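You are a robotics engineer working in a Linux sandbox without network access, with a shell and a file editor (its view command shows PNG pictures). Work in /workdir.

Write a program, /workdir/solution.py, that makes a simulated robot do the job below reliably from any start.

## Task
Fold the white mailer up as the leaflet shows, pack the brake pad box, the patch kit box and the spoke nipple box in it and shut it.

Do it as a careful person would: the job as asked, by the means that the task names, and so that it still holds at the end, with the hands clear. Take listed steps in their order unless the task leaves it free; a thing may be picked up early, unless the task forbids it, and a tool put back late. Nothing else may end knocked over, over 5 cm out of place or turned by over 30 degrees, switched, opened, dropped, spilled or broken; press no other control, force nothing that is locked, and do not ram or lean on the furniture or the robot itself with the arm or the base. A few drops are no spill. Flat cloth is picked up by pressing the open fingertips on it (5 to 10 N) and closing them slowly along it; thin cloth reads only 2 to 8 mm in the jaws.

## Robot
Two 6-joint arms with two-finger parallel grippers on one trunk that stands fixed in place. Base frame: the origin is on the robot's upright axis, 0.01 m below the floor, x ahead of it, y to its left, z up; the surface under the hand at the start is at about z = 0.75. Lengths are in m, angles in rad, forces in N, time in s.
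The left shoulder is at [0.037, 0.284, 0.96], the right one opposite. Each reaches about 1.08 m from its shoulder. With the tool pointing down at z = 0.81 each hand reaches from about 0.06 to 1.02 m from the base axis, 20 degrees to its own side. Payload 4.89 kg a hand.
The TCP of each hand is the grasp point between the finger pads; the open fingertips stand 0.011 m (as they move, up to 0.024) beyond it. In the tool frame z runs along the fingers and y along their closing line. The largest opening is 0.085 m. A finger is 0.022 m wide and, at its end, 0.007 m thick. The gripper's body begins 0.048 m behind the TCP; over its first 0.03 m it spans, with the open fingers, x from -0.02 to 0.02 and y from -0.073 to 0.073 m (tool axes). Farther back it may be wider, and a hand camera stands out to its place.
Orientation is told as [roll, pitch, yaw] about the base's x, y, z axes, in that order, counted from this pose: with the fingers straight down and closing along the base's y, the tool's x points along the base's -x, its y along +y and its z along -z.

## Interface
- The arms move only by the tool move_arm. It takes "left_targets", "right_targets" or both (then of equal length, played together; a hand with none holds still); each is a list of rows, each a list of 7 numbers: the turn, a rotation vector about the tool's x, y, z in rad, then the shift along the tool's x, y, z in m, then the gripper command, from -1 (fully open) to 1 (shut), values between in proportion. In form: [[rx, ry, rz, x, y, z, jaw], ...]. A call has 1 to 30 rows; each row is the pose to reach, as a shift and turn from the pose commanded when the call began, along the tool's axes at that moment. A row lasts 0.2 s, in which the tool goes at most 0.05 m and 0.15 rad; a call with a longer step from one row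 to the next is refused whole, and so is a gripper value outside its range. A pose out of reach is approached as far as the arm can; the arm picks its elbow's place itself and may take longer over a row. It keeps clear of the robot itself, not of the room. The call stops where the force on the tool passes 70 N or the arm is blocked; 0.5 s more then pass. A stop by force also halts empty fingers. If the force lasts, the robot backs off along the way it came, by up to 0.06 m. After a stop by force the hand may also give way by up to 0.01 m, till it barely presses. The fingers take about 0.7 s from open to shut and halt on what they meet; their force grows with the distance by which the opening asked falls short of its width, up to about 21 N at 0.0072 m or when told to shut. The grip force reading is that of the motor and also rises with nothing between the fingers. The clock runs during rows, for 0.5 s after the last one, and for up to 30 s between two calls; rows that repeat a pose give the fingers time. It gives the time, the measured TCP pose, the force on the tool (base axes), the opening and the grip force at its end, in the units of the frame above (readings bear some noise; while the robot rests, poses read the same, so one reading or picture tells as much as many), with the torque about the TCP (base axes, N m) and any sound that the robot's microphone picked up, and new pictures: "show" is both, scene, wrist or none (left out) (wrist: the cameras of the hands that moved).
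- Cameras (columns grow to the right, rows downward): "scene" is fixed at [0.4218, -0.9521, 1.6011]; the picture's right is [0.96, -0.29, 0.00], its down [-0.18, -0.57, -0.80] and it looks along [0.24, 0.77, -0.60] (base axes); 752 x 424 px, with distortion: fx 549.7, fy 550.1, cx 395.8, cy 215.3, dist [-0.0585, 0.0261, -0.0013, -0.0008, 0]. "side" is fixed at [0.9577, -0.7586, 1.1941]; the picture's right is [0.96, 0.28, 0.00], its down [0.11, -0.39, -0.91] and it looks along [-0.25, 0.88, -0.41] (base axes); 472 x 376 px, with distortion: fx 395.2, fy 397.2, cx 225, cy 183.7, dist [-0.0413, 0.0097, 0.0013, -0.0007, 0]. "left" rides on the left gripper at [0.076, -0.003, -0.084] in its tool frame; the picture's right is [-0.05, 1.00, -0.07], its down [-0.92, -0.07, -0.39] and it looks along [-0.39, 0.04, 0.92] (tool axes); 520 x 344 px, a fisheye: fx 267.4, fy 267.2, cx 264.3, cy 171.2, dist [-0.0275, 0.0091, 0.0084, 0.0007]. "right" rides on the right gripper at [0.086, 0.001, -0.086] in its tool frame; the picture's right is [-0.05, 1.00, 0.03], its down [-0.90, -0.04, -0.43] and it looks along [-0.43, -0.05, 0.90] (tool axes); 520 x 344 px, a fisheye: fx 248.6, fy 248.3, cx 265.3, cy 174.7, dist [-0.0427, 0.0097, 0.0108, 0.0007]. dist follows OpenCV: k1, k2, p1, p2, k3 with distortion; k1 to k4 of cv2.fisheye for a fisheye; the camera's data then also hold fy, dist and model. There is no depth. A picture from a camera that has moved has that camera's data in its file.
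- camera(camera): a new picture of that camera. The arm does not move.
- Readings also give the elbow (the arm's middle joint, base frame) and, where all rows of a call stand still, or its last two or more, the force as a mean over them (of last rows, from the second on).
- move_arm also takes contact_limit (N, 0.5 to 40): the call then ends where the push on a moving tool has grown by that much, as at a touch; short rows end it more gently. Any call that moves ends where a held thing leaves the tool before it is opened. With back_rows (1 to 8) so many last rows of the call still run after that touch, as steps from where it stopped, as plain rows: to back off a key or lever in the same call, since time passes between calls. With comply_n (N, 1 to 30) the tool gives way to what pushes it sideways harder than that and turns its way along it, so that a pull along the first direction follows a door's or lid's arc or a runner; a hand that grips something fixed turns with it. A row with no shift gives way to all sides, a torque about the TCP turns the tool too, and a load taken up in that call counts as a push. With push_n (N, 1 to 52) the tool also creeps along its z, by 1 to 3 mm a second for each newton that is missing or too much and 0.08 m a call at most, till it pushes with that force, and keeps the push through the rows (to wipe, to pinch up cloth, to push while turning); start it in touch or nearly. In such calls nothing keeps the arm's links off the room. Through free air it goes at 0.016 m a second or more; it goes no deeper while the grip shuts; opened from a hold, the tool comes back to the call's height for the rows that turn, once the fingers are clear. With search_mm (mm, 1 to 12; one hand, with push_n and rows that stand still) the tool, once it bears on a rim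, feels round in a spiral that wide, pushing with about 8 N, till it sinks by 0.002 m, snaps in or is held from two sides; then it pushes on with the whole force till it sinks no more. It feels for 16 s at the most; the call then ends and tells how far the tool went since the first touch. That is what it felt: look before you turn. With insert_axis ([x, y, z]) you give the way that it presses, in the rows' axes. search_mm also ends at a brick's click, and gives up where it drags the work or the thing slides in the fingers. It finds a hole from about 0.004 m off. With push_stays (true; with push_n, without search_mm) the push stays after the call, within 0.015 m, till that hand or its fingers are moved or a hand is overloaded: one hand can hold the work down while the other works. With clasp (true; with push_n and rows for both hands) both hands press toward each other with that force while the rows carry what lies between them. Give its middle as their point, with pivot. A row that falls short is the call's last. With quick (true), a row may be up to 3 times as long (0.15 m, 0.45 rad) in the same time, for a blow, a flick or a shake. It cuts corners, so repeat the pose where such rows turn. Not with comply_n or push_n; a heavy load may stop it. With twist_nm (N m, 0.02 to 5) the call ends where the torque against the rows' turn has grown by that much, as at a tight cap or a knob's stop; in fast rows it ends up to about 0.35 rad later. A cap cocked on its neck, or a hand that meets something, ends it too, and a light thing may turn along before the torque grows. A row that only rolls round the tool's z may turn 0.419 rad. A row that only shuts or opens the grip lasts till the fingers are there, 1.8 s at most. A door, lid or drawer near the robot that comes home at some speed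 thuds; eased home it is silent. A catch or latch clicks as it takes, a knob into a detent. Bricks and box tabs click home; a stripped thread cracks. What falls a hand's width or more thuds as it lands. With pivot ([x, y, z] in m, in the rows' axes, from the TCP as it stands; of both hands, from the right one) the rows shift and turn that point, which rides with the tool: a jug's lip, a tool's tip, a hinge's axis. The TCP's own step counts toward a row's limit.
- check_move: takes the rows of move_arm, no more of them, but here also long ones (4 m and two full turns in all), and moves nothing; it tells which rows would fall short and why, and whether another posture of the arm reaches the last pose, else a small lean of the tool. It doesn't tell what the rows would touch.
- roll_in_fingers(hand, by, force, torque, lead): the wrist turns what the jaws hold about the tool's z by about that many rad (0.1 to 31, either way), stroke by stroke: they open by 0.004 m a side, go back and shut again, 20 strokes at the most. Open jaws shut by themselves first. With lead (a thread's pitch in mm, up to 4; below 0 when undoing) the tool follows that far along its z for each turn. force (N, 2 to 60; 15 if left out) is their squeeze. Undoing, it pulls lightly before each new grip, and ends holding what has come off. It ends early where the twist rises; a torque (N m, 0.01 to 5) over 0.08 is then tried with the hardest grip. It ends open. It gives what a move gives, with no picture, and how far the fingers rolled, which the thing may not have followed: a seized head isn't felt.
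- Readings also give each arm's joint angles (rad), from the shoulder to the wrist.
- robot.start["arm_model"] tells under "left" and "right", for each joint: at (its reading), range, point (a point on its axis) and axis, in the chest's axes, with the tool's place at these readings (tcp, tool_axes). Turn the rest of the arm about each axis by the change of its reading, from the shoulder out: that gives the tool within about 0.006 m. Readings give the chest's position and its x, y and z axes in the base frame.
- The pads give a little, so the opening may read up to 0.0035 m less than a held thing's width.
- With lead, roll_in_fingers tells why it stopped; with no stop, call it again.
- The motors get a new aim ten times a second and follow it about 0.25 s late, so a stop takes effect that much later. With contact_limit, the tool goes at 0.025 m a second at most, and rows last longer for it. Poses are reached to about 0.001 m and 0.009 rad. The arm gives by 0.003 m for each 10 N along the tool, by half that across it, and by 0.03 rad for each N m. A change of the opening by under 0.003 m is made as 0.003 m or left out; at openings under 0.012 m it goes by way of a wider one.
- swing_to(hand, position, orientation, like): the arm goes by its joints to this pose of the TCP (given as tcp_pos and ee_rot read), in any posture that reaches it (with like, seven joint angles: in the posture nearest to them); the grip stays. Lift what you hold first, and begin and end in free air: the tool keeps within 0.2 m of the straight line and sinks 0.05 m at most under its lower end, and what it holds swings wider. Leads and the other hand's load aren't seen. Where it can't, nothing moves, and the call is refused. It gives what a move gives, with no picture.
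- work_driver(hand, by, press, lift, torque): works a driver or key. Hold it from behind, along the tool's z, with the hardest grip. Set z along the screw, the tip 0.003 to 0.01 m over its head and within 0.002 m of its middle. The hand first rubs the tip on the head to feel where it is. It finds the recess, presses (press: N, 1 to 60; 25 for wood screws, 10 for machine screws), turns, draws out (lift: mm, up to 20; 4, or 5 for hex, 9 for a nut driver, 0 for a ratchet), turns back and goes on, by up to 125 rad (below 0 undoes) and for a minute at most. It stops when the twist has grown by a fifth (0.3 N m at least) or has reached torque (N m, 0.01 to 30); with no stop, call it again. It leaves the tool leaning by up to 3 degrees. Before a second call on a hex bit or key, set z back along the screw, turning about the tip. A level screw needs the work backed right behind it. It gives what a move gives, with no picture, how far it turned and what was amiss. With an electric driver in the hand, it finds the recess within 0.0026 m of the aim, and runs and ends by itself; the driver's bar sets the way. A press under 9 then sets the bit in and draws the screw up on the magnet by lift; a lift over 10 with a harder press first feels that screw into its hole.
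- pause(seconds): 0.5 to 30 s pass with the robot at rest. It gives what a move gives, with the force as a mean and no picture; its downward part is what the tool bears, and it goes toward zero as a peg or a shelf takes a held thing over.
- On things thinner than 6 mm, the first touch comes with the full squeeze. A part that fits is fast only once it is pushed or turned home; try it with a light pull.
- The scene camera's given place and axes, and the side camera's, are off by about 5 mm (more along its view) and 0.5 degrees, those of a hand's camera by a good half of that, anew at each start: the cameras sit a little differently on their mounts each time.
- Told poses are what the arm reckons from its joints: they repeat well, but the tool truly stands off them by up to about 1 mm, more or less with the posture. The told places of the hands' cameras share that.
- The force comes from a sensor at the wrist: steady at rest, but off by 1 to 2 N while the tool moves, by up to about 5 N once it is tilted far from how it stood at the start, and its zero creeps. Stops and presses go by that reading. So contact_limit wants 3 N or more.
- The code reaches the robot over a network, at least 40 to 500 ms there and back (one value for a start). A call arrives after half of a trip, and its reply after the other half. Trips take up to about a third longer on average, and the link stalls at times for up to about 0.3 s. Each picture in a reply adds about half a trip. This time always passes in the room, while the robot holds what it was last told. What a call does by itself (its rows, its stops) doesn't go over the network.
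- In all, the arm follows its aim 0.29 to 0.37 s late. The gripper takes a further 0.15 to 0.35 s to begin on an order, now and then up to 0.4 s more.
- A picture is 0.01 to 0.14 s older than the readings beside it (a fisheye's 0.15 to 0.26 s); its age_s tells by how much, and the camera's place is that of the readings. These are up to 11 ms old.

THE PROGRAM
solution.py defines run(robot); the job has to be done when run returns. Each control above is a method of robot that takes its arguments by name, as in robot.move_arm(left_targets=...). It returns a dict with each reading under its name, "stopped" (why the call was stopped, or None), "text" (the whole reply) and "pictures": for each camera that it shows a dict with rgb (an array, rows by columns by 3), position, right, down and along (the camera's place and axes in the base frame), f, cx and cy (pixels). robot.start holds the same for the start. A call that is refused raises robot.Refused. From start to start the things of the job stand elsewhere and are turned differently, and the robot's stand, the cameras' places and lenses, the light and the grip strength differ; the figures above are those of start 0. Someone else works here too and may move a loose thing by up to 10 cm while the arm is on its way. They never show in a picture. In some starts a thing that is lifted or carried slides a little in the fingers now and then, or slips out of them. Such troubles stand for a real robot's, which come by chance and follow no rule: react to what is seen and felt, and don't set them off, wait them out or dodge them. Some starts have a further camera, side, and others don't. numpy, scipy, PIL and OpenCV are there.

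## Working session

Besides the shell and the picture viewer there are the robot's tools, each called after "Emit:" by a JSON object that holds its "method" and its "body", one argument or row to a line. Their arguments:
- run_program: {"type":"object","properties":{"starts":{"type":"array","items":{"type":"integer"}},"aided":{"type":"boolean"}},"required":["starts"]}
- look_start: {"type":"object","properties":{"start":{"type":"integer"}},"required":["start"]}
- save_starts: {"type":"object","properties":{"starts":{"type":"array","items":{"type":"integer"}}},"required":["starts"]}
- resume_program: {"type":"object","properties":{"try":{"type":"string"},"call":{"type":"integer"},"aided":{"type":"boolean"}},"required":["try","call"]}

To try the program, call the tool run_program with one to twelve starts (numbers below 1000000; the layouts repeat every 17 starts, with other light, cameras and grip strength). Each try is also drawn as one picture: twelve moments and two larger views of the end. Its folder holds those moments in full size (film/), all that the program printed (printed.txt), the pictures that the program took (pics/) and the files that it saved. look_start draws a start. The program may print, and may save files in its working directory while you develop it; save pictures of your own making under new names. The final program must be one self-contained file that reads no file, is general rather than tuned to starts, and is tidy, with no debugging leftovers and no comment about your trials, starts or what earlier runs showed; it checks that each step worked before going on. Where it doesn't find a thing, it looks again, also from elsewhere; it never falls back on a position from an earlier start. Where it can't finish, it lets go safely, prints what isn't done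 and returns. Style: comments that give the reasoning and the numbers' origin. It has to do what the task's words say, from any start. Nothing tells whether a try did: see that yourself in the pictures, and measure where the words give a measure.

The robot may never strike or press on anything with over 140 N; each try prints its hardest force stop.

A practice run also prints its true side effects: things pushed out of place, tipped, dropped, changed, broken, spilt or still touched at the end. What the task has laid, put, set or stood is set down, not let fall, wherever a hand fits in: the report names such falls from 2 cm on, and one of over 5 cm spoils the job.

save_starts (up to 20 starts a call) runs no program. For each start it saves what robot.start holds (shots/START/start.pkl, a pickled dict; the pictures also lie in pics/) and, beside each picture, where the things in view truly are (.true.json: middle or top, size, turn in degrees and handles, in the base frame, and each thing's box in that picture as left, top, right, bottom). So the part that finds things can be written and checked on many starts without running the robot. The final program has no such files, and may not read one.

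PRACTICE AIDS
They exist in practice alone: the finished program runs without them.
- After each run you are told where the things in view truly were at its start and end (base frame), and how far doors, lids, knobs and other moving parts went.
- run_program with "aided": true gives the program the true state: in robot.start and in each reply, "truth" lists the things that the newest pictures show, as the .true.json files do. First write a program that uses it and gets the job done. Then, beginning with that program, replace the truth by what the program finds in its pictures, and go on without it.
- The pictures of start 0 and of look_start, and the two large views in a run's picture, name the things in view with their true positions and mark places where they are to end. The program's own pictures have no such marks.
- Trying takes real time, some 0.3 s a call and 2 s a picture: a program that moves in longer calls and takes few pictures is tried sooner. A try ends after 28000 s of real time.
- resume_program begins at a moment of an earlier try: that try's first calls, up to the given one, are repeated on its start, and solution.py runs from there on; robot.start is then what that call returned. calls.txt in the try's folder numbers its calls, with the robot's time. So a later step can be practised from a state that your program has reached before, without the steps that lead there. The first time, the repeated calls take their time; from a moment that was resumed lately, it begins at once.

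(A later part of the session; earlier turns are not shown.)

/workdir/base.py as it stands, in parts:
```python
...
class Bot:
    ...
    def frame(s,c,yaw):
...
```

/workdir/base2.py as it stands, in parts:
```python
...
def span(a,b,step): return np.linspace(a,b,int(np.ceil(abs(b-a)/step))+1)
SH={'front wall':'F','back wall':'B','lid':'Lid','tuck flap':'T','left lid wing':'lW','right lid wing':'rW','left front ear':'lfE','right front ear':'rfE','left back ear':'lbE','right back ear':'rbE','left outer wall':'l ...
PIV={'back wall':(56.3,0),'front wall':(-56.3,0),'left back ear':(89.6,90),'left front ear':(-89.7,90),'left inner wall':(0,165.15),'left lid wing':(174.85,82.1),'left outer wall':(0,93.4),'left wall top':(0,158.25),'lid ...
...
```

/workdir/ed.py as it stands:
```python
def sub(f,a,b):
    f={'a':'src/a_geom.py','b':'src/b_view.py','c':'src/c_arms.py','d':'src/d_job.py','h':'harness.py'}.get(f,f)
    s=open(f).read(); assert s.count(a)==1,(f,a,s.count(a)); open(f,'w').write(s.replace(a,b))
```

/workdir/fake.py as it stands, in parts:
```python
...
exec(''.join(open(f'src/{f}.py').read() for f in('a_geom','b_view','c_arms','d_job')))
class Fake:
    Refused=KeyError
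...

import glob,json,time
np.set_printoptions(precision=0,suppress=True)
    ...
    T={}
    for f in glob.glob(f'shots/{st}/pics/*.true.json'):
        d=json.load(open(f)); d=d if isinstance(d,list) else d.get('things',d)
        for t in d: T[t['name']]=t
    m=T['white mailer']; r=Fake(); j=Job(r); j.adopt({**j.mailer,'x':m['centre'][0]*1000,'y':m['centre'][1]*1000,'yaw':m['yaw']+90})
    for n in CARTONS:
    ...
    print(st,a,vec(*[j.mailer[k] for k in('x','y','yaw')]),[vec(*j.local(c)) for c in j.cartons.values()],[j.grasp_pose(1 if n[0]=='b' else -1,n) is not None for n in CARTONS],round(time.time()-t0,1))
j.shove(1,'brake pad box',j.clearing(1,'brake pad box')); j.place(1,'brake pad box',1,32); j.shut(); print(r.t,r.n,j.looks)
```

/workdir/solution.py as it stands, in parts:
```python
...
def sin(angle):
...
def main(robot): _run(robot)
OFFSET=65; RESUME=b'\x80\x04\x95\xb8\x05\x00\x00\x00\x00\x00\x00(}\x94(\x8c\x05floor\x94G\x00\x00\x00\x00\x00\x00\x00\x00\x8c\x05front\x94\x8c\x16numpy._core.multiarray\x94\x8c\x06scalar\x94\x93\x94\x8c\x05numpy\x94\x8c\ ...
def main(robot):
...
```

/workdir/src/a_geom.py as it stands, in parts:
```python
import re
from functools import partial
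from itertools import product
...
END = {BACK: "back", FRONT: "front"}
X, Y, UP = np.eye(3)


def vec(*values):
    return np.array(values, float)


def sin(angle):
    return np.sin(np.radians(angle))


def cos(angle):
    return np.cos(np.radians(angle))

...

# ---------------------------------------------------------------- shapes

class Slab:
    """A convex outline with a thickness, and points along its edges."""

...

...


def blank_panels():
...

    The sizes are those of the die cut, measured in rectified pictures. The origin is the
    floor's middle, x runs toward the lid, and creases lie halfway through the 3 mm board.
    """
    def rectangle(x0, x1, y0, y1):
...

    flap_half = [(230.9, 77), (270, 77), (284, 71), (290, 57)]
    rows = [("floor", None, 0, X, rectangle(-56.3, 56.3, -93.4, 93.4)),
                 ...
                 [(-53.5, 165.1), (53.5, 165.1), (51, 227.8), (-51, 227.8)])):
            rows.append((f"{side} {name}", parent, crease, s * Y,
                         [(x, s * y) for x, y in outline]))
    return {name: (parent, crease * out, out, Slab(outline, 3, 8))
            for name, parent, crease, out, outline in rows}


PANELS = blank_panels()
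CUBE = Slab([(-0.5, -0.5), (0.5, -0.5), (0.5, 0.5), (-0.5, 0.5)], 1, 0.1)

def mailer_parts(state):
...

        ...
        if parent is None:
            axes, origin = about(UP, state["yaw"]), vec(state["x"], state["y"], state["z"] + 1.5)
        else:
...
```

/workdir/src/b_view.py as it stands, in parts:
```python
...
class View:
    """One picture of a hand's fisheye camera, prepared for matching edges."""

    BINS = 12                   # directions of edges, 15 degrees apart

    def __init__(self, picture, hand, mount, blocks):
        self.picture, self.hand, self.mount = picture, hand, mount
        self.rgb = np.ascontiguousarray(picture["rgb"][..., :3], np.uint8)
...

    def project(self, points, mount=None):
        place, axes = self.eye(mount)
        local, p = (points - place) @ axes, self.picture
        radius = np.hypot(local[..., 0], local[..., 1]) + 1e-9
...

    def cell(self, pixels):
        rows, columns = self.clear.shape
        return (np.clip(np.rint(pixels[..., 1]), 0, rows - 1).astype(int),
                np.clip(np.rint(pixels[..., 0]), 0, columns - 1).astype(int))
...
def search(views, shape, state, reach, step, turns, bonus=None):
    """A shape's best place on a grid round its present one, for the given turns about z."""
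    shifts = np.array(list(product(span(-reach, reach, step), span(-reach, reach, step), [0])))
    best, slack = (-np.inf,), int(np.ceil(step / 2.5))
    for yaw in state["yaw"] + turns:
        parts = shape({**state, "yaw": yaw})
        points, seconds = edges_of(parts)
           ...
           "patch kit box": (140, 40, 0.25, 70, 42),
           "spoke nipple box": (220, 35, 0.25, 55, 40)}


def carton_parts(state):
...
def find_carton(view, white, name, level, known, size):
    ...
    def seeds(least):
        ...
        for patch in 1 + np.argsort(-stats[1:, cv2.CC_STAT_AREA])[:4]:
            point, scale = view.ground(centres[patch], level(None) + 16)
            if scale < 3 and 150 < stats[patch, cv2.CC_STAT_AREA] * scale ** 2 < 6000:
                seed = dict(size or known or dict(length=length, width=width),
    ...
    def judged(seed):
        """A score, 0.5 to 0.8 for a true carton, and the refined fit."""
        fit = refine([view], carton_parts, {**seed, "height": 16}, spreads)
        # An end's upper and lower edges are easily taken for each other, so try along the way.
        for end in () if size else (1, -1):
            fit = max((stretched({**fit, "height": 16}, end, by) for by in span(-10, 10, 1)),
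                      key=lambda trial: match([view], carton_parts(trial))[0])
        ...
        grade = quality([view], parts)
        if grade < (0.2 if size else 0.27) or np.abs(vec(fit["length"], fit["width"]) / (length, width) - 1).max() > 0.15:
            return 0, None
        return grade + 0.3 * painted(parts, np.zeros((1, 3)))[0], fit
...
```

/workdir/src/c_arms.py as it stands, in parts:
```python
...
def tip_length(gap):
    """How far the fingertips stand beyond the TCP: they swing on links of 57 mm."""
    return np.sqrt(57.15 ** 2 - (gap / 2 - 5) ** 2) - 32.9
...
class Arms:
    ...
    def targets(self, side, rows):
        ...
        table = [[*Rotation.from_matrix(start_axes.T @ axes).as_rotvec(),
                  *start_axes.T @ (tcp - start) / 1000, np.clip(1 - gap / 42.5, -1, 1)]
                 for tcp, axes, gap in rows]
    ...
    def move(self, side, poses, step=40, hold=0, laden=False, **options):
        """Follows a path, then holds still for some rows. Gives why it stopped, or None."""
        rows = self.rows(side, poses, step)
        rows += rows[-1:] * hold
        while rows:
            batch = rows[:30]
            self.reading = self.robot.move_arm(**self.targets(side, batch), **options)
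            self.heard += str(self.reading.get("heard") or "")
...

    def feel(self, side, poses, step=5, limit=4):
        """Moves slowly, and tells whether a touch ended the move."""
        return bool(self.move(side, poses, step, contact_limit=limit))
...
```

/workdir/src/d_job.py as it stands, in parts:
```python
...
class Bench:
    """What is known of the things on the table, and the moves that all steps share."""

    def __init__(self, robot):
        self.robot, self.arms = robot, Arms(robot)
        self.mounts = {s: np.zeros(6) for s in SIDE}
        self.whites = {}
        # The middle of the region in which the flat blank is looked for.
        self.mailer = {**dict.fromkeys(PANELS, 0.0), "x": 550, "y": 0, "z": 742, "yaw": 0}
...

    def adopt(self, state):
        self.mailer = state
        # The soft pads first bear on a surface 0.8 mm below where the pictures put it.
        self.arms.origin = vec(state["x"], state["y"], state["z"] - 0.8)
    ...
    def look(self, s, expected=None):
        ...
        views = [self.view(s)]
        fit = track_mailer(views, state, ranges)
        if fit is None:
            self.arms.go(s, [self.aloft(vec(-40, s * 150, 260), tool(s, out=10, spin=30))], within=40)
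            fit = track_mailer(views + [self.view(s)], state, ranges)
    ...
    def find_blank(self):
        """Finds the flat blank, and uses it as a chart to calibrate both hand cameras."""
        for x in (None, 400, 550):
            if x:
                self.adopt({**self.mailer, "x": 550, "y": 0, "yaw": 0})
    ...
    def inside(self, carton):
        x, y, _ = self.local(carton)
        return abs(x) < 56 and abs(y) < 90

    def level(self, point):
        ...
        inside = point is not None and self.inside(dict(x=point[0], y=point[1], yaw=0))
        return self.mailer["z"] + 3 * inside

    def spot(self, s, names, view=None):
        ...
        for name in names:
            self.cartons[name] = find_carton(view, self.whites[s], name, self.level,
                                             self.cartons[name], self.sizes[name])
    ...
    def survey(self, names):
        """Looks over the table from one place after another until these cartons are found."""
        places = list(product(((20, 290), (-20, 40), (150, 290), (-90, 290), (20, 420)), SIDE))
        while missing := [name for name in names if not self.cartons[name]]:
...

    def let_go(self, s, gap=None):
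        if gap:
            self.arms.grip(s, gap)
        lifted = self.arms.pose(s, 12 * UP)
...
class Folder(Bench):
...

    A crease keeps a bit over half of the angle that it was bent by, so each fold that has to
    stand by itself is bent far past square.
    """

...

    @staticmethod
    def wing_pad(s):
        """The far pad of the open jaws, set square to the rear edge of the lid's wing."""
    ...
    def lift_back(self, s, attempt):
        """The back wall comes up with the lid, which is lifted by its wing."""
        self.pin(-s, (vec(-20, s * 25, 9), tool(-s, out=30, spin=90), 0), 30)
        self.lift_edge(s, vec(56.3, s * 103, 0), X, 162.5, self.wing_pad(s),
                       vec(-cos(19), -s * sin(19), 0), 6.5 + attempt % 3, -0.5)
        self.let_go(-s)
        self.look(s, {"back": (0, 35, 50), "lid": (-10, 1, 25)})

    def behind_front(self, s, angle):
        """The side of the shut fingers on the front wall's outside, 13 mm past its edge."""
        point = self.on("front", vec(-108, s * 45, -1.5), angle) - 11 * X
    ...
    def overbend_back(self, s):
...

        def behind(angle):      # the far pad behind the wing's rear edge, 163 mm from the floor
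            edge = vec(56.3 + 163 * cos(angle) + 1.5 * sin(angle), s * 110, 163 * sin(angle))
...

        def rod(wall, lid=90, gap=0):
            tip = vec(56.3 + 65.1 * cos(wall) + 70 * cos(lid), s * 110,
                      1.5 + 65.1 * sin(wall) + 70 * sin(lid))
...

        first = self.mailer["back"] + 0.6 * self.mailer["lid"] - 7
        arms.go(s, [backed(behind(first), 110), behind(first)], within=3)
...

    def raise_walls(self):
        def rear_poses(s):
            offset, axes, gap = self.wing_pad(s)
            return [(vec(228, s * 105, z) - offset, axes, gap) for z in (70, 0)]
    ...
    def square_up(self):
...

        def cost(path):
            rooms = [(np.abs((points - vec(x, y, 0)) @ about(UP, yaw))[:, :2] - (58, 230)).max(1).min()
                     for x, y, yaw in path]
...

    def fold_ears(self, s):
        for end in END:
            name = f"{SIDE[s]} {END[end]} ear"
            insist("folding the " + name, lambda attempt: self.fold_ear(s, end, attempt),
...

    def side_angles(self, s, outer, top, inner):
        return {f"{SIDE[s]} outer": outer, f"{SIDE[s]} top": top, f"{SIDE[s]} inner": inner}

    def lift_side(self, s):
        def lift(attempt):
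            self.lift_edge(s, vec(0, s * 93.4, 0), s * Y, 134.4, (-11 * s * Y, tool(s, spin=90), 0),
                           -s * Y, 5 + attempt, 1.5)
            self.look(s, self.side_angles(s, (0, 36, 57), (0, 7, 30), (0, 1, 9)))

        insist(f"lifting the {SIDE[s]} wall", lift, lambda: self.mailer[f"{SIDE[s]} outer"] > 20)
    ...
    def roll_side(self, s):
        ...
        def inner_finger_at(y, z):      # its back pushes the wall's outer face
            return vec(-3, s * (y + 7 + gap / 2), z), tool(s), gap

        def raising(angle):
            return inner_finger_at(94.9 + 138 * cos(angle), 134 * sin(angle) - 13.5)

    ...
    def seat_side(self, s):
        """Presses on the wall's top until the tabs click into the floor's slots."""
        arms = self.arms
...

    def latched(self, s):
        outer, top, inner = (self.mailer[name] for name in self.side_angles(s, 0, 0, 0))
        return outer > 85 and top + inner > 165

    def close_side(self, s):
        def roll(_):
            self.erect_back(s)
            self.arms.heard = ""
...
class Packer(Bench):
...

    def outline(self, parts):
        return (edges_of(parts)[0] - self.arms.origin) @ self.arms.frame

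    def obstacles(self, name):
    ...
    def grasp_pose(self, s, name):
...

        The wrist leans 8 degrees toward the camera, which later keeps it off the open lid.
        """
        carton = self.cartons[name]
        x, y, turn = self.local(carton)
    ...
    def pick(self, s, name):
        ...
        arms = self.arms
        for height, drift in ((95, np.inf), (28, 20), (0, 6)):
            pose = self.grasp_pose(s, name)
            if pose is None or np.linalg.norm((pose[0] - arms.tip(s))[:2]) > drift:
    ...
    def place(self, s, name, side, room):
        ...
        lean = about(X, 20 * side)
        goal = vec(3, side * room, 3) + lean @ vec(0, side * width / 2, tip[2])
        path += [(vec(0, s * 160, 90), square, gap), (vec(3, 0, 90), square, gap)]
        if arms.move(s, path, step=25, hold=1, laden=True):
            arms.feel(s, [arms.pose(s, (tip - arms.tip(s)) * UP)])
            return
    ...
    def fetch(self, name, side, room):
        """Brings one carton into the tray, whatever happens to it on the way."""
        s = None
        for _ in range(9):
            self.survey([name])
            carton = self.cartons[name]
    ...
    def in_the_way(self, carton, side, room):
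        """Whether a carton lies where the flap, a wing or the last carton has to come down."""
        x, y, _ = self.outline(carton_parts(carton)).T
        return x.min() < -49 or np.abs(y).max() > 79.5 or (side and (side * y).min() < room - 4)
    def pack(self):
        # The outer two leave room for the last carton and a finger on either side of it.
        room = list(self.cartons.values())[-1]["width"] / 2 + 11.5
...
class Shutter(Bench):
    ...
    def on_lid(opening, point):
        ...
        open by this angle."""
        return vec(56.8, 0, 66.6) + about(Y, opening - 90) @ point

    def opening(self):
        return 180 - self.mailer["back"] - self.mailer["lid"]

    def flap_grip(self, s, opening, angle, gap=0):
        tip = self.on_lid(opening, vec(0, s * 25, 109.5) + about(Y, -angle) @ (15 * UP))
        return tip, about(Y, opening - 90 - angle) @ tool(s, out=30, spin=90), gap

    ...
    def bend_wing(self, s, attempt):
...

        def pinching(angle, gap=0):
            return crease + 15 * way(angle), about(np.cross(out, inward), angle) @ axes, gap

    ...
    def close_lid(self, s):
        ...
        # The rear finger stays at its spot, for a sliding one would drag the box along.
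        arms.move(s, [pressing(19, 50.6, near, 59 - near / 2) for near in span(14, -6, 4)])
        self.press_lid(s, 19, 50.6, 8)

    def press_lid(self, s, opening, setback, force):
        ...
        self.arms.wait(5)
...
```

View /workdir/runs/051_start31/film.png

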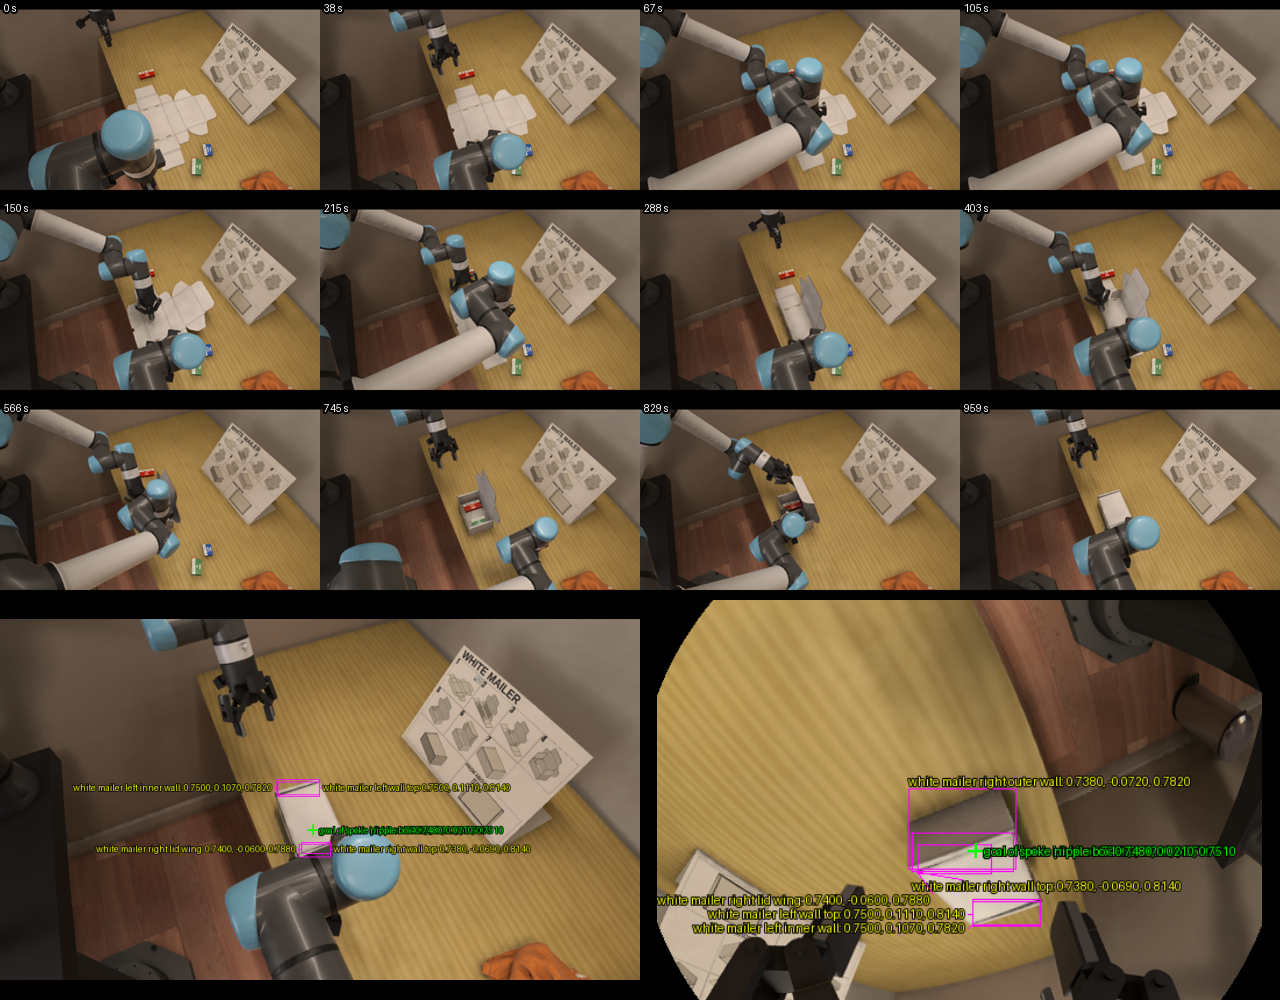

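```bash
cd /workdir && cp -r src old/src_ctx8b && cat > eq.py <<'E'
# eq.py dirA dirB : same commands on an ideal robot, same fits on stored pictures?
import sys,pickle,glob,json,numpy as np
def trace(d):
    G={}; exec(''.join(open(f'{d}/{f}.py').read() for f in('a_geom','b_view','c_arms','d_job')),G)
    s=open('fake.py').read(); exec(s[s.index('class Fake'):s.index('import glob')],G); calls=[]
    class R(G['Fake']):
        def move_arm(o,**k): calls.append((sys._getframe(2).f_code.co_name+'/'+sys._getframe(3).f_code.co_name,k)); return super().move_arm(**k)
        def check_move(o,**k): calls.append(('check',k)); return {'text':''}
        def pause(o,**k): calls.append(('pause',k)); return super().pause(**k)
    for st in (10,6):
        T={}
        for f in glob.glob(f'shots/{st}/pics/*.true.json'):
            e=json.load(open(f)); e=e if isinstance(e,list) else e.get('things',e)
            for t in e: T[t['name']]=t
        m=T['white mailer']; j=G['Job'](R()); j.adopt({**j.mailer,'x':m['centre'][0]*1000,'y':m['centre'][1]*1000,'yaw':m['yaw']+90,'z':742})
        for n in G['CARTONS']:
            t=T[n]; j.cartons[n]=dict(x=t['centre'][0]*1000,y=t['centre'][1]*1000,z=742,yaw=t['yaw'],length=t['size'][0]*1000,width=t['size'][1]*1000,height=16)
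        j.view=lambda s:None; j.spot=lambda *a:True
        def inspect(s,names):
            p=j.arms.origin+j.arms.frame@[3,s*50*(names[0][0]!='s')+20*(names[0][0]=='b'),0]; j.cartons[names[0]].update(x=p[0],y=p[1],yaw=j.mailer['yaw']); return True
        j.inspect=inspect; j.circle(); j.fold_tray(); j.mailer['back']=80; j.erect_back(1)
        j.mailer.update({'left outer':60,'left top':40,'left inner':50}); j.roll_side(1)
        j.mailer.update({'left outer':90,'left top':90,'left inner':90,'back':89}); j.pack(); j.shut(); j.shut_lid(1,1); j.shove(1,'brake pad box',j.clearing(1,'brake pad box')); j.withdraw()
    for p in pickle.load(open('runs/051_start31/pics.pkl','rb'))[8::3]:
        v=G['View'](p['pic'],p['hand'],p['mount'],p['blocks'])
        if 'prior' in p: calls.append(('track',G['track_mailer']([v],p['prior'],p['ranges']) or {}))
        else:
            for n in G['CARTONS']: calls.append(('carton',G['find_carton'](v,p['white'],n,lambda q:p['mailer']['z'],None,None) or {}))
    return calls
A,B=map(trace,sys.argv[1:3]); print(len(A),len(B)); n=0
for i,((w,a),(u,b)) in enumerate(zip(A,B)):
    for k in {*a,*b}:
        x,y=np.array(a.get(k,np.nan),float),np.array(b.get(k,np.nan),float)
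        if x.shape!=y.shape or not np.abs(x-y).max()<(2e-5 if 'targets' in k else 1e-3):
            n+=1
            if n<25: print(i,w,u,k,x.shape,y.shape,x.shape==y.shape and round(np.abs(x-y).max()*1000,2))
print(n,'differences')
E
python3 eq.py old/src_ctx8b src; awk '{ if (length>110) n++; if (length>m) m=length } END {print n, m}' src/*.py
```

```text
711 711
0 differences
3 122
```

```bash
cd /workdir && python3 - <<'E'
import re
from ed import sub
sub('a','import re\n','''"""Folds a flat mailer blank into a box, packs three cartons in it and shuts it.

The hand cameras follow the mailer with a jointed model of its die cut. So every fold is
measured after it is made, and is made again if it didn't stay. The blank weighs next to
nothing, so one hand holds it whenever the other one works on it.

Lengths are in mm, angles in degrees and forces in N, except where the robot is addressed.
Moves are planned in the mailer's own frame, so that they hold wherever it lies: its origin
is on the table under the floor's middle, x runs toward the lid, y to the left and z up.
"""

import re
''')
sub('a','''X, Y, UP = np.eye(3)
''','''X, Y, UP = np.eye(3)

# The die cut, measured from crease to crease in rectified pictures of the flat blank.
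HALF_DEPTH, HALF_WIDTH = 56.3, 93.4     # of the floor
WALL = 65.1                             # the height of the walls
LID, HALF_LID = 109.5, 82.1             # the lid's length, and half its width
BOARD = 3                               # the card's thickness
FACE = BOARD / 2                        # creases lie halfway through it, this far from a face

# The grippers, from the robot's description.
OPEN = 85                               # the widest gap
HALF_PAD, FINGER = 11, 7                # half a finger's width, and its thickness
''')
sub('a','''    The sizes are those of the die cut, measured in rectified pictures. The origin is the
    floor's middle, x runs toward the lid, and creases lie halfway through the 3 mm board.
''','''    The outlines are those of the die cut as it lies flat, in the mailer's frame. A side wall
    has three panels: the outer wall, its narrow top, and the inner wall that is rolled in.
''')
s=open('src/a_geom.py').read(); i=s.index('    flap_half = '); k=s.index('            rows.append(')
s=s[:i]+'''    lid_start, lid_end = HALF_DEPTH + WALL, HALF_DEPTH + WALL + LID
    flap_half = [(lid_end, 77), (270, 77), (284, 71), (290, 57)]
    rows = [("floor", None, 0, X, rectangle(-HALF_DEPTH, HALF_DEPTH, -HALF_WIDTH, HALF_WIDTH)),
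            ("front", "floor", HALF_DEPTH, -X, rectangle(-121, -HALF_DEPTH, -90, 90)),
            ("back", "floor", HALF_DEPTH, X, rectangle(HALF_DEPTH, lid_start, -90, 90)),
            ("lid", "back", lid_start, X, rectangle(lid_start, lid_end, -HALF_LID, HALF_LID)),
            ("flap", "lid", lid_end, X, flap_half + [(x, -y) for x, y in flap_half[::-1]])]
    ear = [(60, 90), (60, 142), (103, 142), (117.5, 118), (118.8, 90)]
    wing = [(123.8, HALF_LID), (126, 92), (131.5, 104), (140.5, 116), (154, 128), (170, 138),
            (205, 138), (224, HALF_LID)]
    for s, side in SIDE.items():
        for name, parent, crease, outline in (
                ("front ear", "front", 90, [(-x, y) for x, y in ear]),
                ("back ear", "back", 90, ear),
                ("wing", "lid", HALF_LID, wing),
                ("outer", "floor", HALF_WIDTH, rectangle(-58, 58, HALF_WIDTH, 158.3)),
                ("top", side + " outer", 158.3, rectangle(-53.5, 53.5, 158.3, 165.1)),
                ("inner", side + " top", 165.1,
                 [(-53.5, 165.1), (53.5, 165.1), (51, 227.8), (-51, 227.8)])):
'''+s[k:]
open('src/a_geom.py','w').write(s)
sub('a','Slab(outline, 3, 8)','Slab(outline, BOARD, step=8)')
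sub('a','(-0.5, 0.5)], 1, 0.1)','(-0.5, 0.5)], 1, step=0.1)')
sub('a','state["z"] + 1.5)','state["z"] + FACE)')
sub('a','''def vec(*values):''','''# ---------------------------------------------------------------- shapes

def vec(*values):''')
sub('a','''# ---------------------------------------------------------------- shapes

class Slab''','class Slab')

# seeing
sub('b','''    """One picture of a hand's fisheye camera, prepared for matching edges."""
''','''    """One picture of a hand's fisheye camera, prepared for matching edges.

    mount: the shift and turn by which the camera is off its told place.
    blocks: point clouds round the hands, whose images are left out.
    """
''')
sub('b','''    def project(self, points, mount=None):
''','''    def project(self, points, mount=None):
        """The pixels of points in the base frame, by OpenCV's fisheye model."""
''')
sub('b','''    def cell(self, pixels):
''','''    def cell(self, pixels):
        """Pixels as array indices. Those outside land on the border, which is never clear."""
''')
sub('b','''    """A shape's best place on a grid round its present one, for the given turns about z."""
''','''    """A shape's best place on a grid round its present one, for the given turns about z.

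    A pixel spans about 1.25 mm, and the slack bridges half a step of the grid.
    """
''')
sub('b','''           "spoke nipple box": (220, 35, 0.25, 55, 40)}
''','''           "spoke nipple box": (220, 35, 0.25, 55, 40)}
CARTON_HEIGHT = 16              # all of these sizes are first guesses, which the fit corrects
''')
sub('b','level(None) + 16)','level(None) + CARTON_HEIGHT)')
sub('b','''            if scale < 3 and 150''','''            # The coloured part of a top has 1500 to 2300 mm², less if partly hidden.
            if scale < 3 and 150''')
sub('b','mm², less','square mm, less')
sub('b','height=16)','height=CARTON_HEIGHT)')
sub('b','{**seed, "height": 16}','{**seed, "height": CARTON_HEIGHT}')
sub('b','{**fit, "height": 16}','{**fit, "height": CARTON_HEIGHT}')
sub('b','''        if grade < (0.2 if size else 0.27) or np.abs(vec(fit["length"], fit["width"]) / (length, width) - 1).max() > 0.15:
''','''        oddness = np.abs(vec(fit["length"], fit["width"]) / (length, width) - 1).max()
        if grade < (0.2 if size else 0.27) or oddness > 0.15:       # sizes vary by some percent only
''')

# moving
sub('c','''    """How far the fingertips stand beyond the TCP: they swing on links of 57 mm."""''',
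 '''    """How far the fingertips stand beyond the TCP: 11 mm open, 24 mm shut, on links of 57 mm."""''')
sub('c','1 - gap / 42.5','1 - 2 * gap / OPEN')
sub('c','''        """Follows a path, then holds still for some rows. Gives why it stopped, or None."""
''','''        """Follows a path, then holds still for some rows. Gives why it stopped, or None.

        step: mm for each row of 0.2 s; laden: a carton is held; options: those of move_arm.
        """
''')
sub('c','''            batch = rows[:30]
''','''            batch = rows[:30]       # the most that a call takes
''')
sub('c','''    def feel(self, side,''','''    def travel(self, side, poses, step=40):
        """Moves through free air to a place that needn't be hit exactly."""
        self.go(side, poses, step, within=40)

    def feel(self, side,''')
sub('c','''        """Moves slowly, and tells whether a touch ended the move."""''',
 '''        """Moves slowly, and tells whether a touch ended the move. The sensor's noise is 2 N."""''')

s=open('src/d_job.py').read()
s=re.sub(r'arms\.go\((.*), within=40\)',r'arms.travel(\1)',s)
for a,b in (('56.3','HALF_DEPTH'),('93.4','HALF_WIDTH'),('109.5','LID'),('82.1','HALF_LID'),('65.1','WALL'),('42.5','OPEN / 2'),('94.9','HALF_WIDTH + FACE')): s=s.replace(a,b)
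open('src/d_job.py','w').write(s)
E
grep -n -E "\b85\b|1\.5\b|\b11\b" src/d_job.py | cut -c1-135
```

```text
44:        return self.arms.frame.T @ point, self.arms.frame.T @ axes, 85
76:                    self.arms.travel(s, [(vec(x - 550, s * 170, 330), tool(s), 85)])
90:                self.arms.travel(s, [(vec(20, s * y, 140), tool(s, spin=spin), 85)])
99:                       widths=(6, 4, 2.5, 1.5, 1, 1), calibrate=True)
165:        self.arms.move(s, [(tip + vec(0.7, 0, 1.5), axes, 0)], hold=1)
199:        if arms.feel(s, [(start - 1.5 * UP, axes, gap)], step=3, limit=3) and arms.tip(s)[2] > 8:
203:            if load > 1.5:
233:        arms.move(s, [arc(a) for a in span(85, 50, 7)])              # ease it back
241:        return OPEN / 2 * s * axes[:, 1], axes, 85
253:        point = self.on("front", vec(-108, s * 45, -1.5), angle) - 11 * X
283:        arms.move(s, [behind(a) for a in span(85, 35, 7)])
291:        return {f"{side} {wall} ear": (-24, -11, 0) for side in SIDE.values()}
298:            edge = vec(HALF_DEPTH + 163 * cos(angle) + 1.5 * sin(angle), s * 110, 163 * sin(angle))
299:            return edge - vec(OPEN / 2, 0, 13.5 + 1.5 * cos(angle)), axes, 85
303:                      1.5 + WALL * sin(wall) + 70 * sin(lid))
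315:        arms.move(s, [rod(90, 85)] + [rod(90, 85, gap) for gap in span(0, 60, 8)], hold=2)
328:        self.look(s, {"front": (40, 85, 100), **self.bent_ears("front")})
341:        self.pin(-s, (vec(0, -s * 190, 7), tool(-s, out=15, spin=90), 85), 25)
378:            tip = self.on(name, vec(74.3 if end == BACK else -91.3, s * 128, -12.5), angle) - 1.5 * UP
390:        self.arms.travel(s, [backed(behind(60), 85)])
408:            self.lift_edge(s, vec(0, s * HALF_WIDTH, 0), s * Y, 134.4, (-11 * s * Y, tool(s, spin=90), 0),
409:                           -s * Y, 5 + attempt, 1.5)
418:            return vec(x - OPEN / 2, s * 110, z), tool(s, spin=90), 85
426:            self.mailer["back"] = 85
442:            return inner_finger_at(HALF_WIDTH - 6.9 * sin(angle / 2) - 47 * sin(angle) + 1.5 * cos(angle),
443:                                   66.4 + 6.9 * cos(angle / 2) + 47 * cos(angle) + 1.5 * sin(angle))
450:            hinge, axes = vec(0, s * HALF_WIDTH, 1.5), tool(s, out=90 - angle)
464:                arms.move(s, [astride(15 - 0.05 * g, g) for g in span(38, 10, 1.5)], hold=2)
487:        return outer > 85 and top + inner > 165
529:        self.arms.travel(s, [(vec(0, 0, 150), tool(s), 85)])
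601:        arms.feel(s, [(goal - 1.5 * UP, lean @ square, gap)], limit=3.5)
609:        arms.grip(s, min(arms.pose(s)[2] + 7, 85))
621:        arms.travel(s, [arms.pose(s, 90 * UP), arms.pose(s, 110 * UP, 85)])
660:        room = list(self.cartons.values())[-1]["width"] / 2 + 11.5
720:            return crease + 42 * way(angle) - 1.5 * way(angle + 90) - (gap / 2 + 7) * inward + 5 * out, axes, gap
729:            arms.move(s, [pinching(a) for a in span(0, 85, 7)], hold=2)
730:            arms.move(s, [pinching(a) for a in span(85, 48, 7)])
745:        point = self.on_lid(opening, vec(1.5, s * 25, LID - setback))
757:            across, _, along = about(Y, -angle) @ vec(1.5, 0, 28) - 1.5 * X
762:        start = pressing(opening + 5, 13, gap=85)
764:        arms.move(s, [pressing(a, np.interp(a, (38, 85), (26, 13)), np.interp(a, (38, 70), (-9, 0)), 85)
766:        arms.move(s, [pressing(38, 26, -9, g) for g in span(85, gap, 5)], hold=1)
775:        self.arms.feel(s, [self.pressing(s, a, setback) for a in span(opening, -6, 1.5)], limit=force)
807:        s = self.handy(lambda s: [(vec(45, s * 25, 250), tool(s, spin=90), 85)], LEFT)
816:            self.arms.grip(s, min(self.arms.gap(s) + 15, 85))
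```

```bash
cd /workdir && python3 - <<'E'
import re
from ed import sub
L=open('src/d_job.py').read().split('\n')
for n in (44,76,90,241,299,341,418,529,609,621,762,764,766,807,816):
    l=L[n-1]; k=l.rindex('85'); L[n-1]=l[:k]+'OPEN'+l[k+2:]
for n in (253,298,299,303,378,442,443,450,720,745,757): L[n-1]=L[n-1].replace('1.5','FACE')
for n in (253,408): L[n-1]=re.sub(r'\b11\b','HALF_PAD',L[n-1])
open('src/d_job.py','w').write('\n'.join(L))
d=lambda a,b: sub('d',a,b)
d('''    """What is known of the things on the table, and the moves that all steps share."""
''','''    """What is known of the things on the table, and the moves that all steps share.

    Throughout, s is the side of the hand that acts, and -s that of the other one.
    """
''')
d('''        self.mounts = {s: np.zeros(6) for s in SIDE}
        self.whites = {}
''','''        self.mounts = {s: np.zeros(6) for s in SIDE}    # how each hand's camera is off
        self.whites = {}                                # the card's colour in each camera
''')
d('''    def adopt(self, state):
''','''    def adopt(self, state):
        """Takes this as the mailer's state, and so as the frame of all further moves."""
''')
d('''        if fit is None:
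            self.arms.travel(s, [self.aloft''','''        if fit is None:         # look again, from higher up and from another way
            self.arms.travel(s, [self.aloft''')
d('''        for x in (None, 400, 550):
''','''        for x in (None, 400, 550):      # from where the hands stand, then from high over the table
''')
d('''abs(x) < 56 and abs(y) < 90''','''abs(x) < HALF_DEPTH and abs(y) < HALF_WIDTH - BOARD''')
d('''+ 3 * inside''','''+ BOARD * inside''')
d('''        places = list(product(((20, 290)''','''        # The blank's side walls reach out 230 mm, so the first look is just beyond them.
        places = list(product(((20, 290)''')
d('''    def let_go(self, s, gap=None):
''','''    def let_go(self, s, gap=None):
        """Ends a hold. It rises first, so as not to drag the mailer while the arm unloads."""
''')
d('''    A crease keeps a bit over half of the angle that it was bent by, so each fold that has to
    stand by itself is bent far past square.
''','''    A crease keeps a bit over half of the angle that it was bent by. So a panel that was lifted
    to square settles at 30 to 45 degrees, which lets a finger get behind it, and a fold that
    has to stand square by itself is bent by 150 degrees or more.
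''')
d('''        """The back wall comes up with the lid, which is lifted by its wing."""
''','''        """The back wall comes up with the lid, which is lifted by its wing.

        The wing's rear edge lies 162.5 mm from the crease and slants by 19 degrees. The crease
        resists with about 1.5 N there, which a push of 6.5 N carries by friction twice over.
        """
''')
d('''"""The side of the shut fingers on the front wall's outside, 13 mm past its edge."""''',
  '''"""The side of the shut fingers on the front wall's outside, 13 mm past its edge and
        clear of the thumb notch."""''')
d('''        def behind(angle):      # the far pad behind the wing's rear edge, 163 mm from the floor''',
  '''        def behind(angle):      # the far pad reaches 13 mm past the wing's rear edge''')
d('''        def rod(wall, lid=90, gap=0):
''','''        def rod(wall, lid=90, gap=0):   # astride the middle of the wing, 70 mm up the lid
''')
d('''        first = self.mailer["back"] + 0.6''','''        # The lid makes up 0.6 of the way to that edge. Begin 7 degrees short of it.
        first = self.mailer["back"] + 0.6''')
d('''    def raise_walls(self):
''','''    def raise_walls(self):
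        """Step 2. The hand on whose side the lid lies does the work, if it reaches."""
''')
d('''        def cost(path):
''','''        def cost(path):         # 58 by 230 mm is half of what the floor and flat side walls cover
''')
d('''            tip = self.on(name, vec(74.3 if end == BACK else -91.3, s * 128, -12.5), angle) - FACE * UP
''','''            height = 18 if end == BACK else 35      # low at the back, to pass under the wing
            tip = self.on(name, vec(end * (HALF_DEPTH + height), s * 128, -FACE - HALF_PAD), angle) - FACE * UP
''')
d('''    def fold_ears(self, s):
''','''    def fold_ears(self, s):
        """Step 3, on one side. The rising side wall takes an ear the last few degrees."""
''')
d('''    def side_angles(self, s, outer''','''    @staticmethod
    def side_angles(s, outer''')
d('''    def lift_side(self, s):
        def lift(attempt):
            self.lift_edge(s, vec(0, s * HALF_WIDTH, 0), s * Y, 134.4, (-HALF_PAD * s * Y, tool(s, spin=90), 0),
                           -s * Y, 5 + attempt, 1.5)
''','''    def lift_side(self, s):
        """Step 4 begins at the inner wall's cut edge, 134.4 mm from the floor's crease."""
        def lift(attempt):
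            pad = -HALF_PAD * s * Y, tool(s, spin=90), 0
            self.lift_edge(s, vec(0, s * HALF_WIDTH, 0), s * Y, 134.4, pad, -s * Y, 5 + attempt, shrink=1.5)
''')
d('6.5 + attempt % 3, -0.5)','6.5 + attempt % 3, shrink=-0.5)')
d('(y + 7 + gap / 2)','(y + FINGER + gap / 2)')
d('''        def raising(angle):
''','''        def raising(angle):             # 13 mm past the cut edge, while all three panels are in line
''')
d('''        """Presses on the wall's top until the tabs click into the floor's slots."""''',
  '''        """Presses on the wall's top, 68 mm up, until both tabs click into the floor's slots."""''')
d('''    def latched(self, s):
''','''    def latched(self, s):
        """A side wall stays upright and doubled over only if its tabs hold it."""
''')
d('''    def close_side(self, s):
''','''    def close_side(self, s):
        """The rest of step 4, and step 5, on one side."""
''')
d('''    def outline(self, parts):
''','''    def outline(self, parts):
        """Points on the parts' edges, in the mailer's frame."""
''')
d('''        The wrist leans 8 degrees toward the camera, which later keeps it off the open lid.
''','''        The wrist leans 8 degrees toward the camera, which later keeps it off the open lid.
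        The fingers pass the carton by 7 mm a side, and their corners the table by 2 mm.
''')
d('''        for height, drift in ((95, np.inf), (28, 20), (0, 6)):
''','''        # Each stage has its height, and how far sideways the hand may still go on the way there.
        for height, drift in ((95, np.inf), (28, 20), (0, 6)):
''')
d('''        goal = vec(3, side * room, 3) + lean''','''        # 3 mm behind the middle, since the flap is to come down inside the front wall.
        goal = vec(3, side * room, BOARD) + lean''')
d('''        if arms.move(s, path, step=25, hold=1, laden=True):
''','''        if arms.move(s, path, step=25, hold=1, laden=True):     # it slipped: lower what may be left
''')
d('''        s = None
        for _ in range(9):
''','''        s = None
        for _ in range(9):      # each round begins with where the carton was last seen
''')
d('''        """Whether a carton lies where the flap, a wing or the last carton has to come down."""''',
  '''        """Whether a carton lies where the flap, a wing or the last carton has to come down.
        Flap and wings lie against the walls, and each is given 1 mm of play."""''')
d('''["width"] / 2 + 11.5''','''["width"] / 2 + FINGER + 4.5''')
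d('''# The outer two leave room for the last carton and a finger on either side of it.''',
  '''# The outer two leave room for the last carton, and for a finger to open on either side.''')
d('''return vec(56.8, 0, 66.6) +''','''return vec(HALF_DEPTH + 0.5, 0, WALL + FACE) +''')
d('''    def opening(self):
''','''    def opening(self):
        """The lid's angle against the level."""
''')
d('''    def flap_grip(self, s, opening, angle, gap=0):
''','''    def flap_grip(self, s, opening, angle, gap=0):
        """Jaws astride the flap that is bent by this angle, the tips 15 mm from its crease."""
''')
d('''        def pinching(angle, gap=0):
''','''        def pinching(angle, gap=0):     # the tips 15 mm from the crease
''')
d('''            return crease + 42 * way(angle) - FACE * way(angle + 90) - (gap / 2 + 7) * inward + 5 * out, axes, gap
''','''            touch = crease + 42 * way(angle) - FACE * way(angle + 90)
            return touch - (gap / 2 + FINGER) * inward + 5 * out, axes, gap
''')
d('''    def press_lid(self, s, opening, setback, force):
''','''    def press_lid(self, s, opening, setback, force):
        """Presses the lid home by touch, lets its crease settle, and leaves it gently."""
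''')
d('''        arms.move(s, [pressing(19, 50.6, near, 59 - near / 2) for near in span(14, -6, 4)])
        self.press_lid(s, 19, 50.6, 8)
''','''        setback = 50.6
        arms.move(s, [pressing(19, setback, near, 59 - near / 2) for near in span(14, -6, 4)])
        self.press_lid(s, 19, setback, force=8)
''')
E
python3 eq.py old/src_ctx8b src; awk 'length>110 {print FILENAME": "$0}' src/*.py; python3 mk.py final; python3 -m pyflakes solution.py 2>&1 | head; grep -n -i -E "start [0-9]|trial|earlier|debug|run [0-9]|open\(" solution.py
```

```text
711 711
0 differences
src/d_job.py:             return centre + (spoke - shrink * min(1, angle / 30)) * (out * cos(angle) + UP * sin(angle)), axes, gap
src/d_job.py:             tip = self.on(name, vec(end * (HALF_DEPTH + height), s * 128, -FACE - HALF_PAD), angle) - FACE * UP
python3.13: No module named pyflakes
380:                      key=lambda trial: match(views, mailer_parts(trial), 2)[0])
448:                      key=lambda trial: match([view], carton_parts(trial))[0])
```

```bash
cd /workdir && python3 - <<'E'
from ed import sub
d=lambda a,b: sub('d',a,b)
d('''            return centre + (spoke - shrink * min(1, angle / 30)) * (out * cos(angle) + UP * sin(angle)), axes, gap
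''','''            length = spoke - shrink * min(1, angle / 30)
            return centre + length * (out * cos(angle) + UP * sin(angle)), axes, gap
''')
d('''            tip = self.on(name, vec(end * (HALF_DEPTH + height), s * 128, -FACE - HALF_PAD), angle) - FACE * UP
''','''            point = vec(end * (HALF_DEPTH + height), s * 128, -FACE - HALF_PAD)
            tip = self.on(name, point, angle) - FACE * UP
''')
d('Flap and wings lie against the walls, and each is given 1 mm of play.','The limits give the flap 3 mm of play, and the wings 1 mm.')
s=open('src/b_view.py').read().replace('trial','guess'); open('src/b_view.py','w').write(s)
import random; random.seed(5)
print([17*random.randrange(100,50000)+k for k in (1,2,5,11,16,10,8,7,6,14,9,0)])
E
python3 eq.py old/src_ctx8b src; python3 mk.py final; cp solution.py old/solution_053.py; cp -r src old/src_ctx8c; wc -l solution.py
```

```text
[695675, 286282, 828126, 401143, 770949, 826023, 728135, 592219, 34006, 520469, 279166, 724727]
711 711
0 differences
1513 solution.py
```

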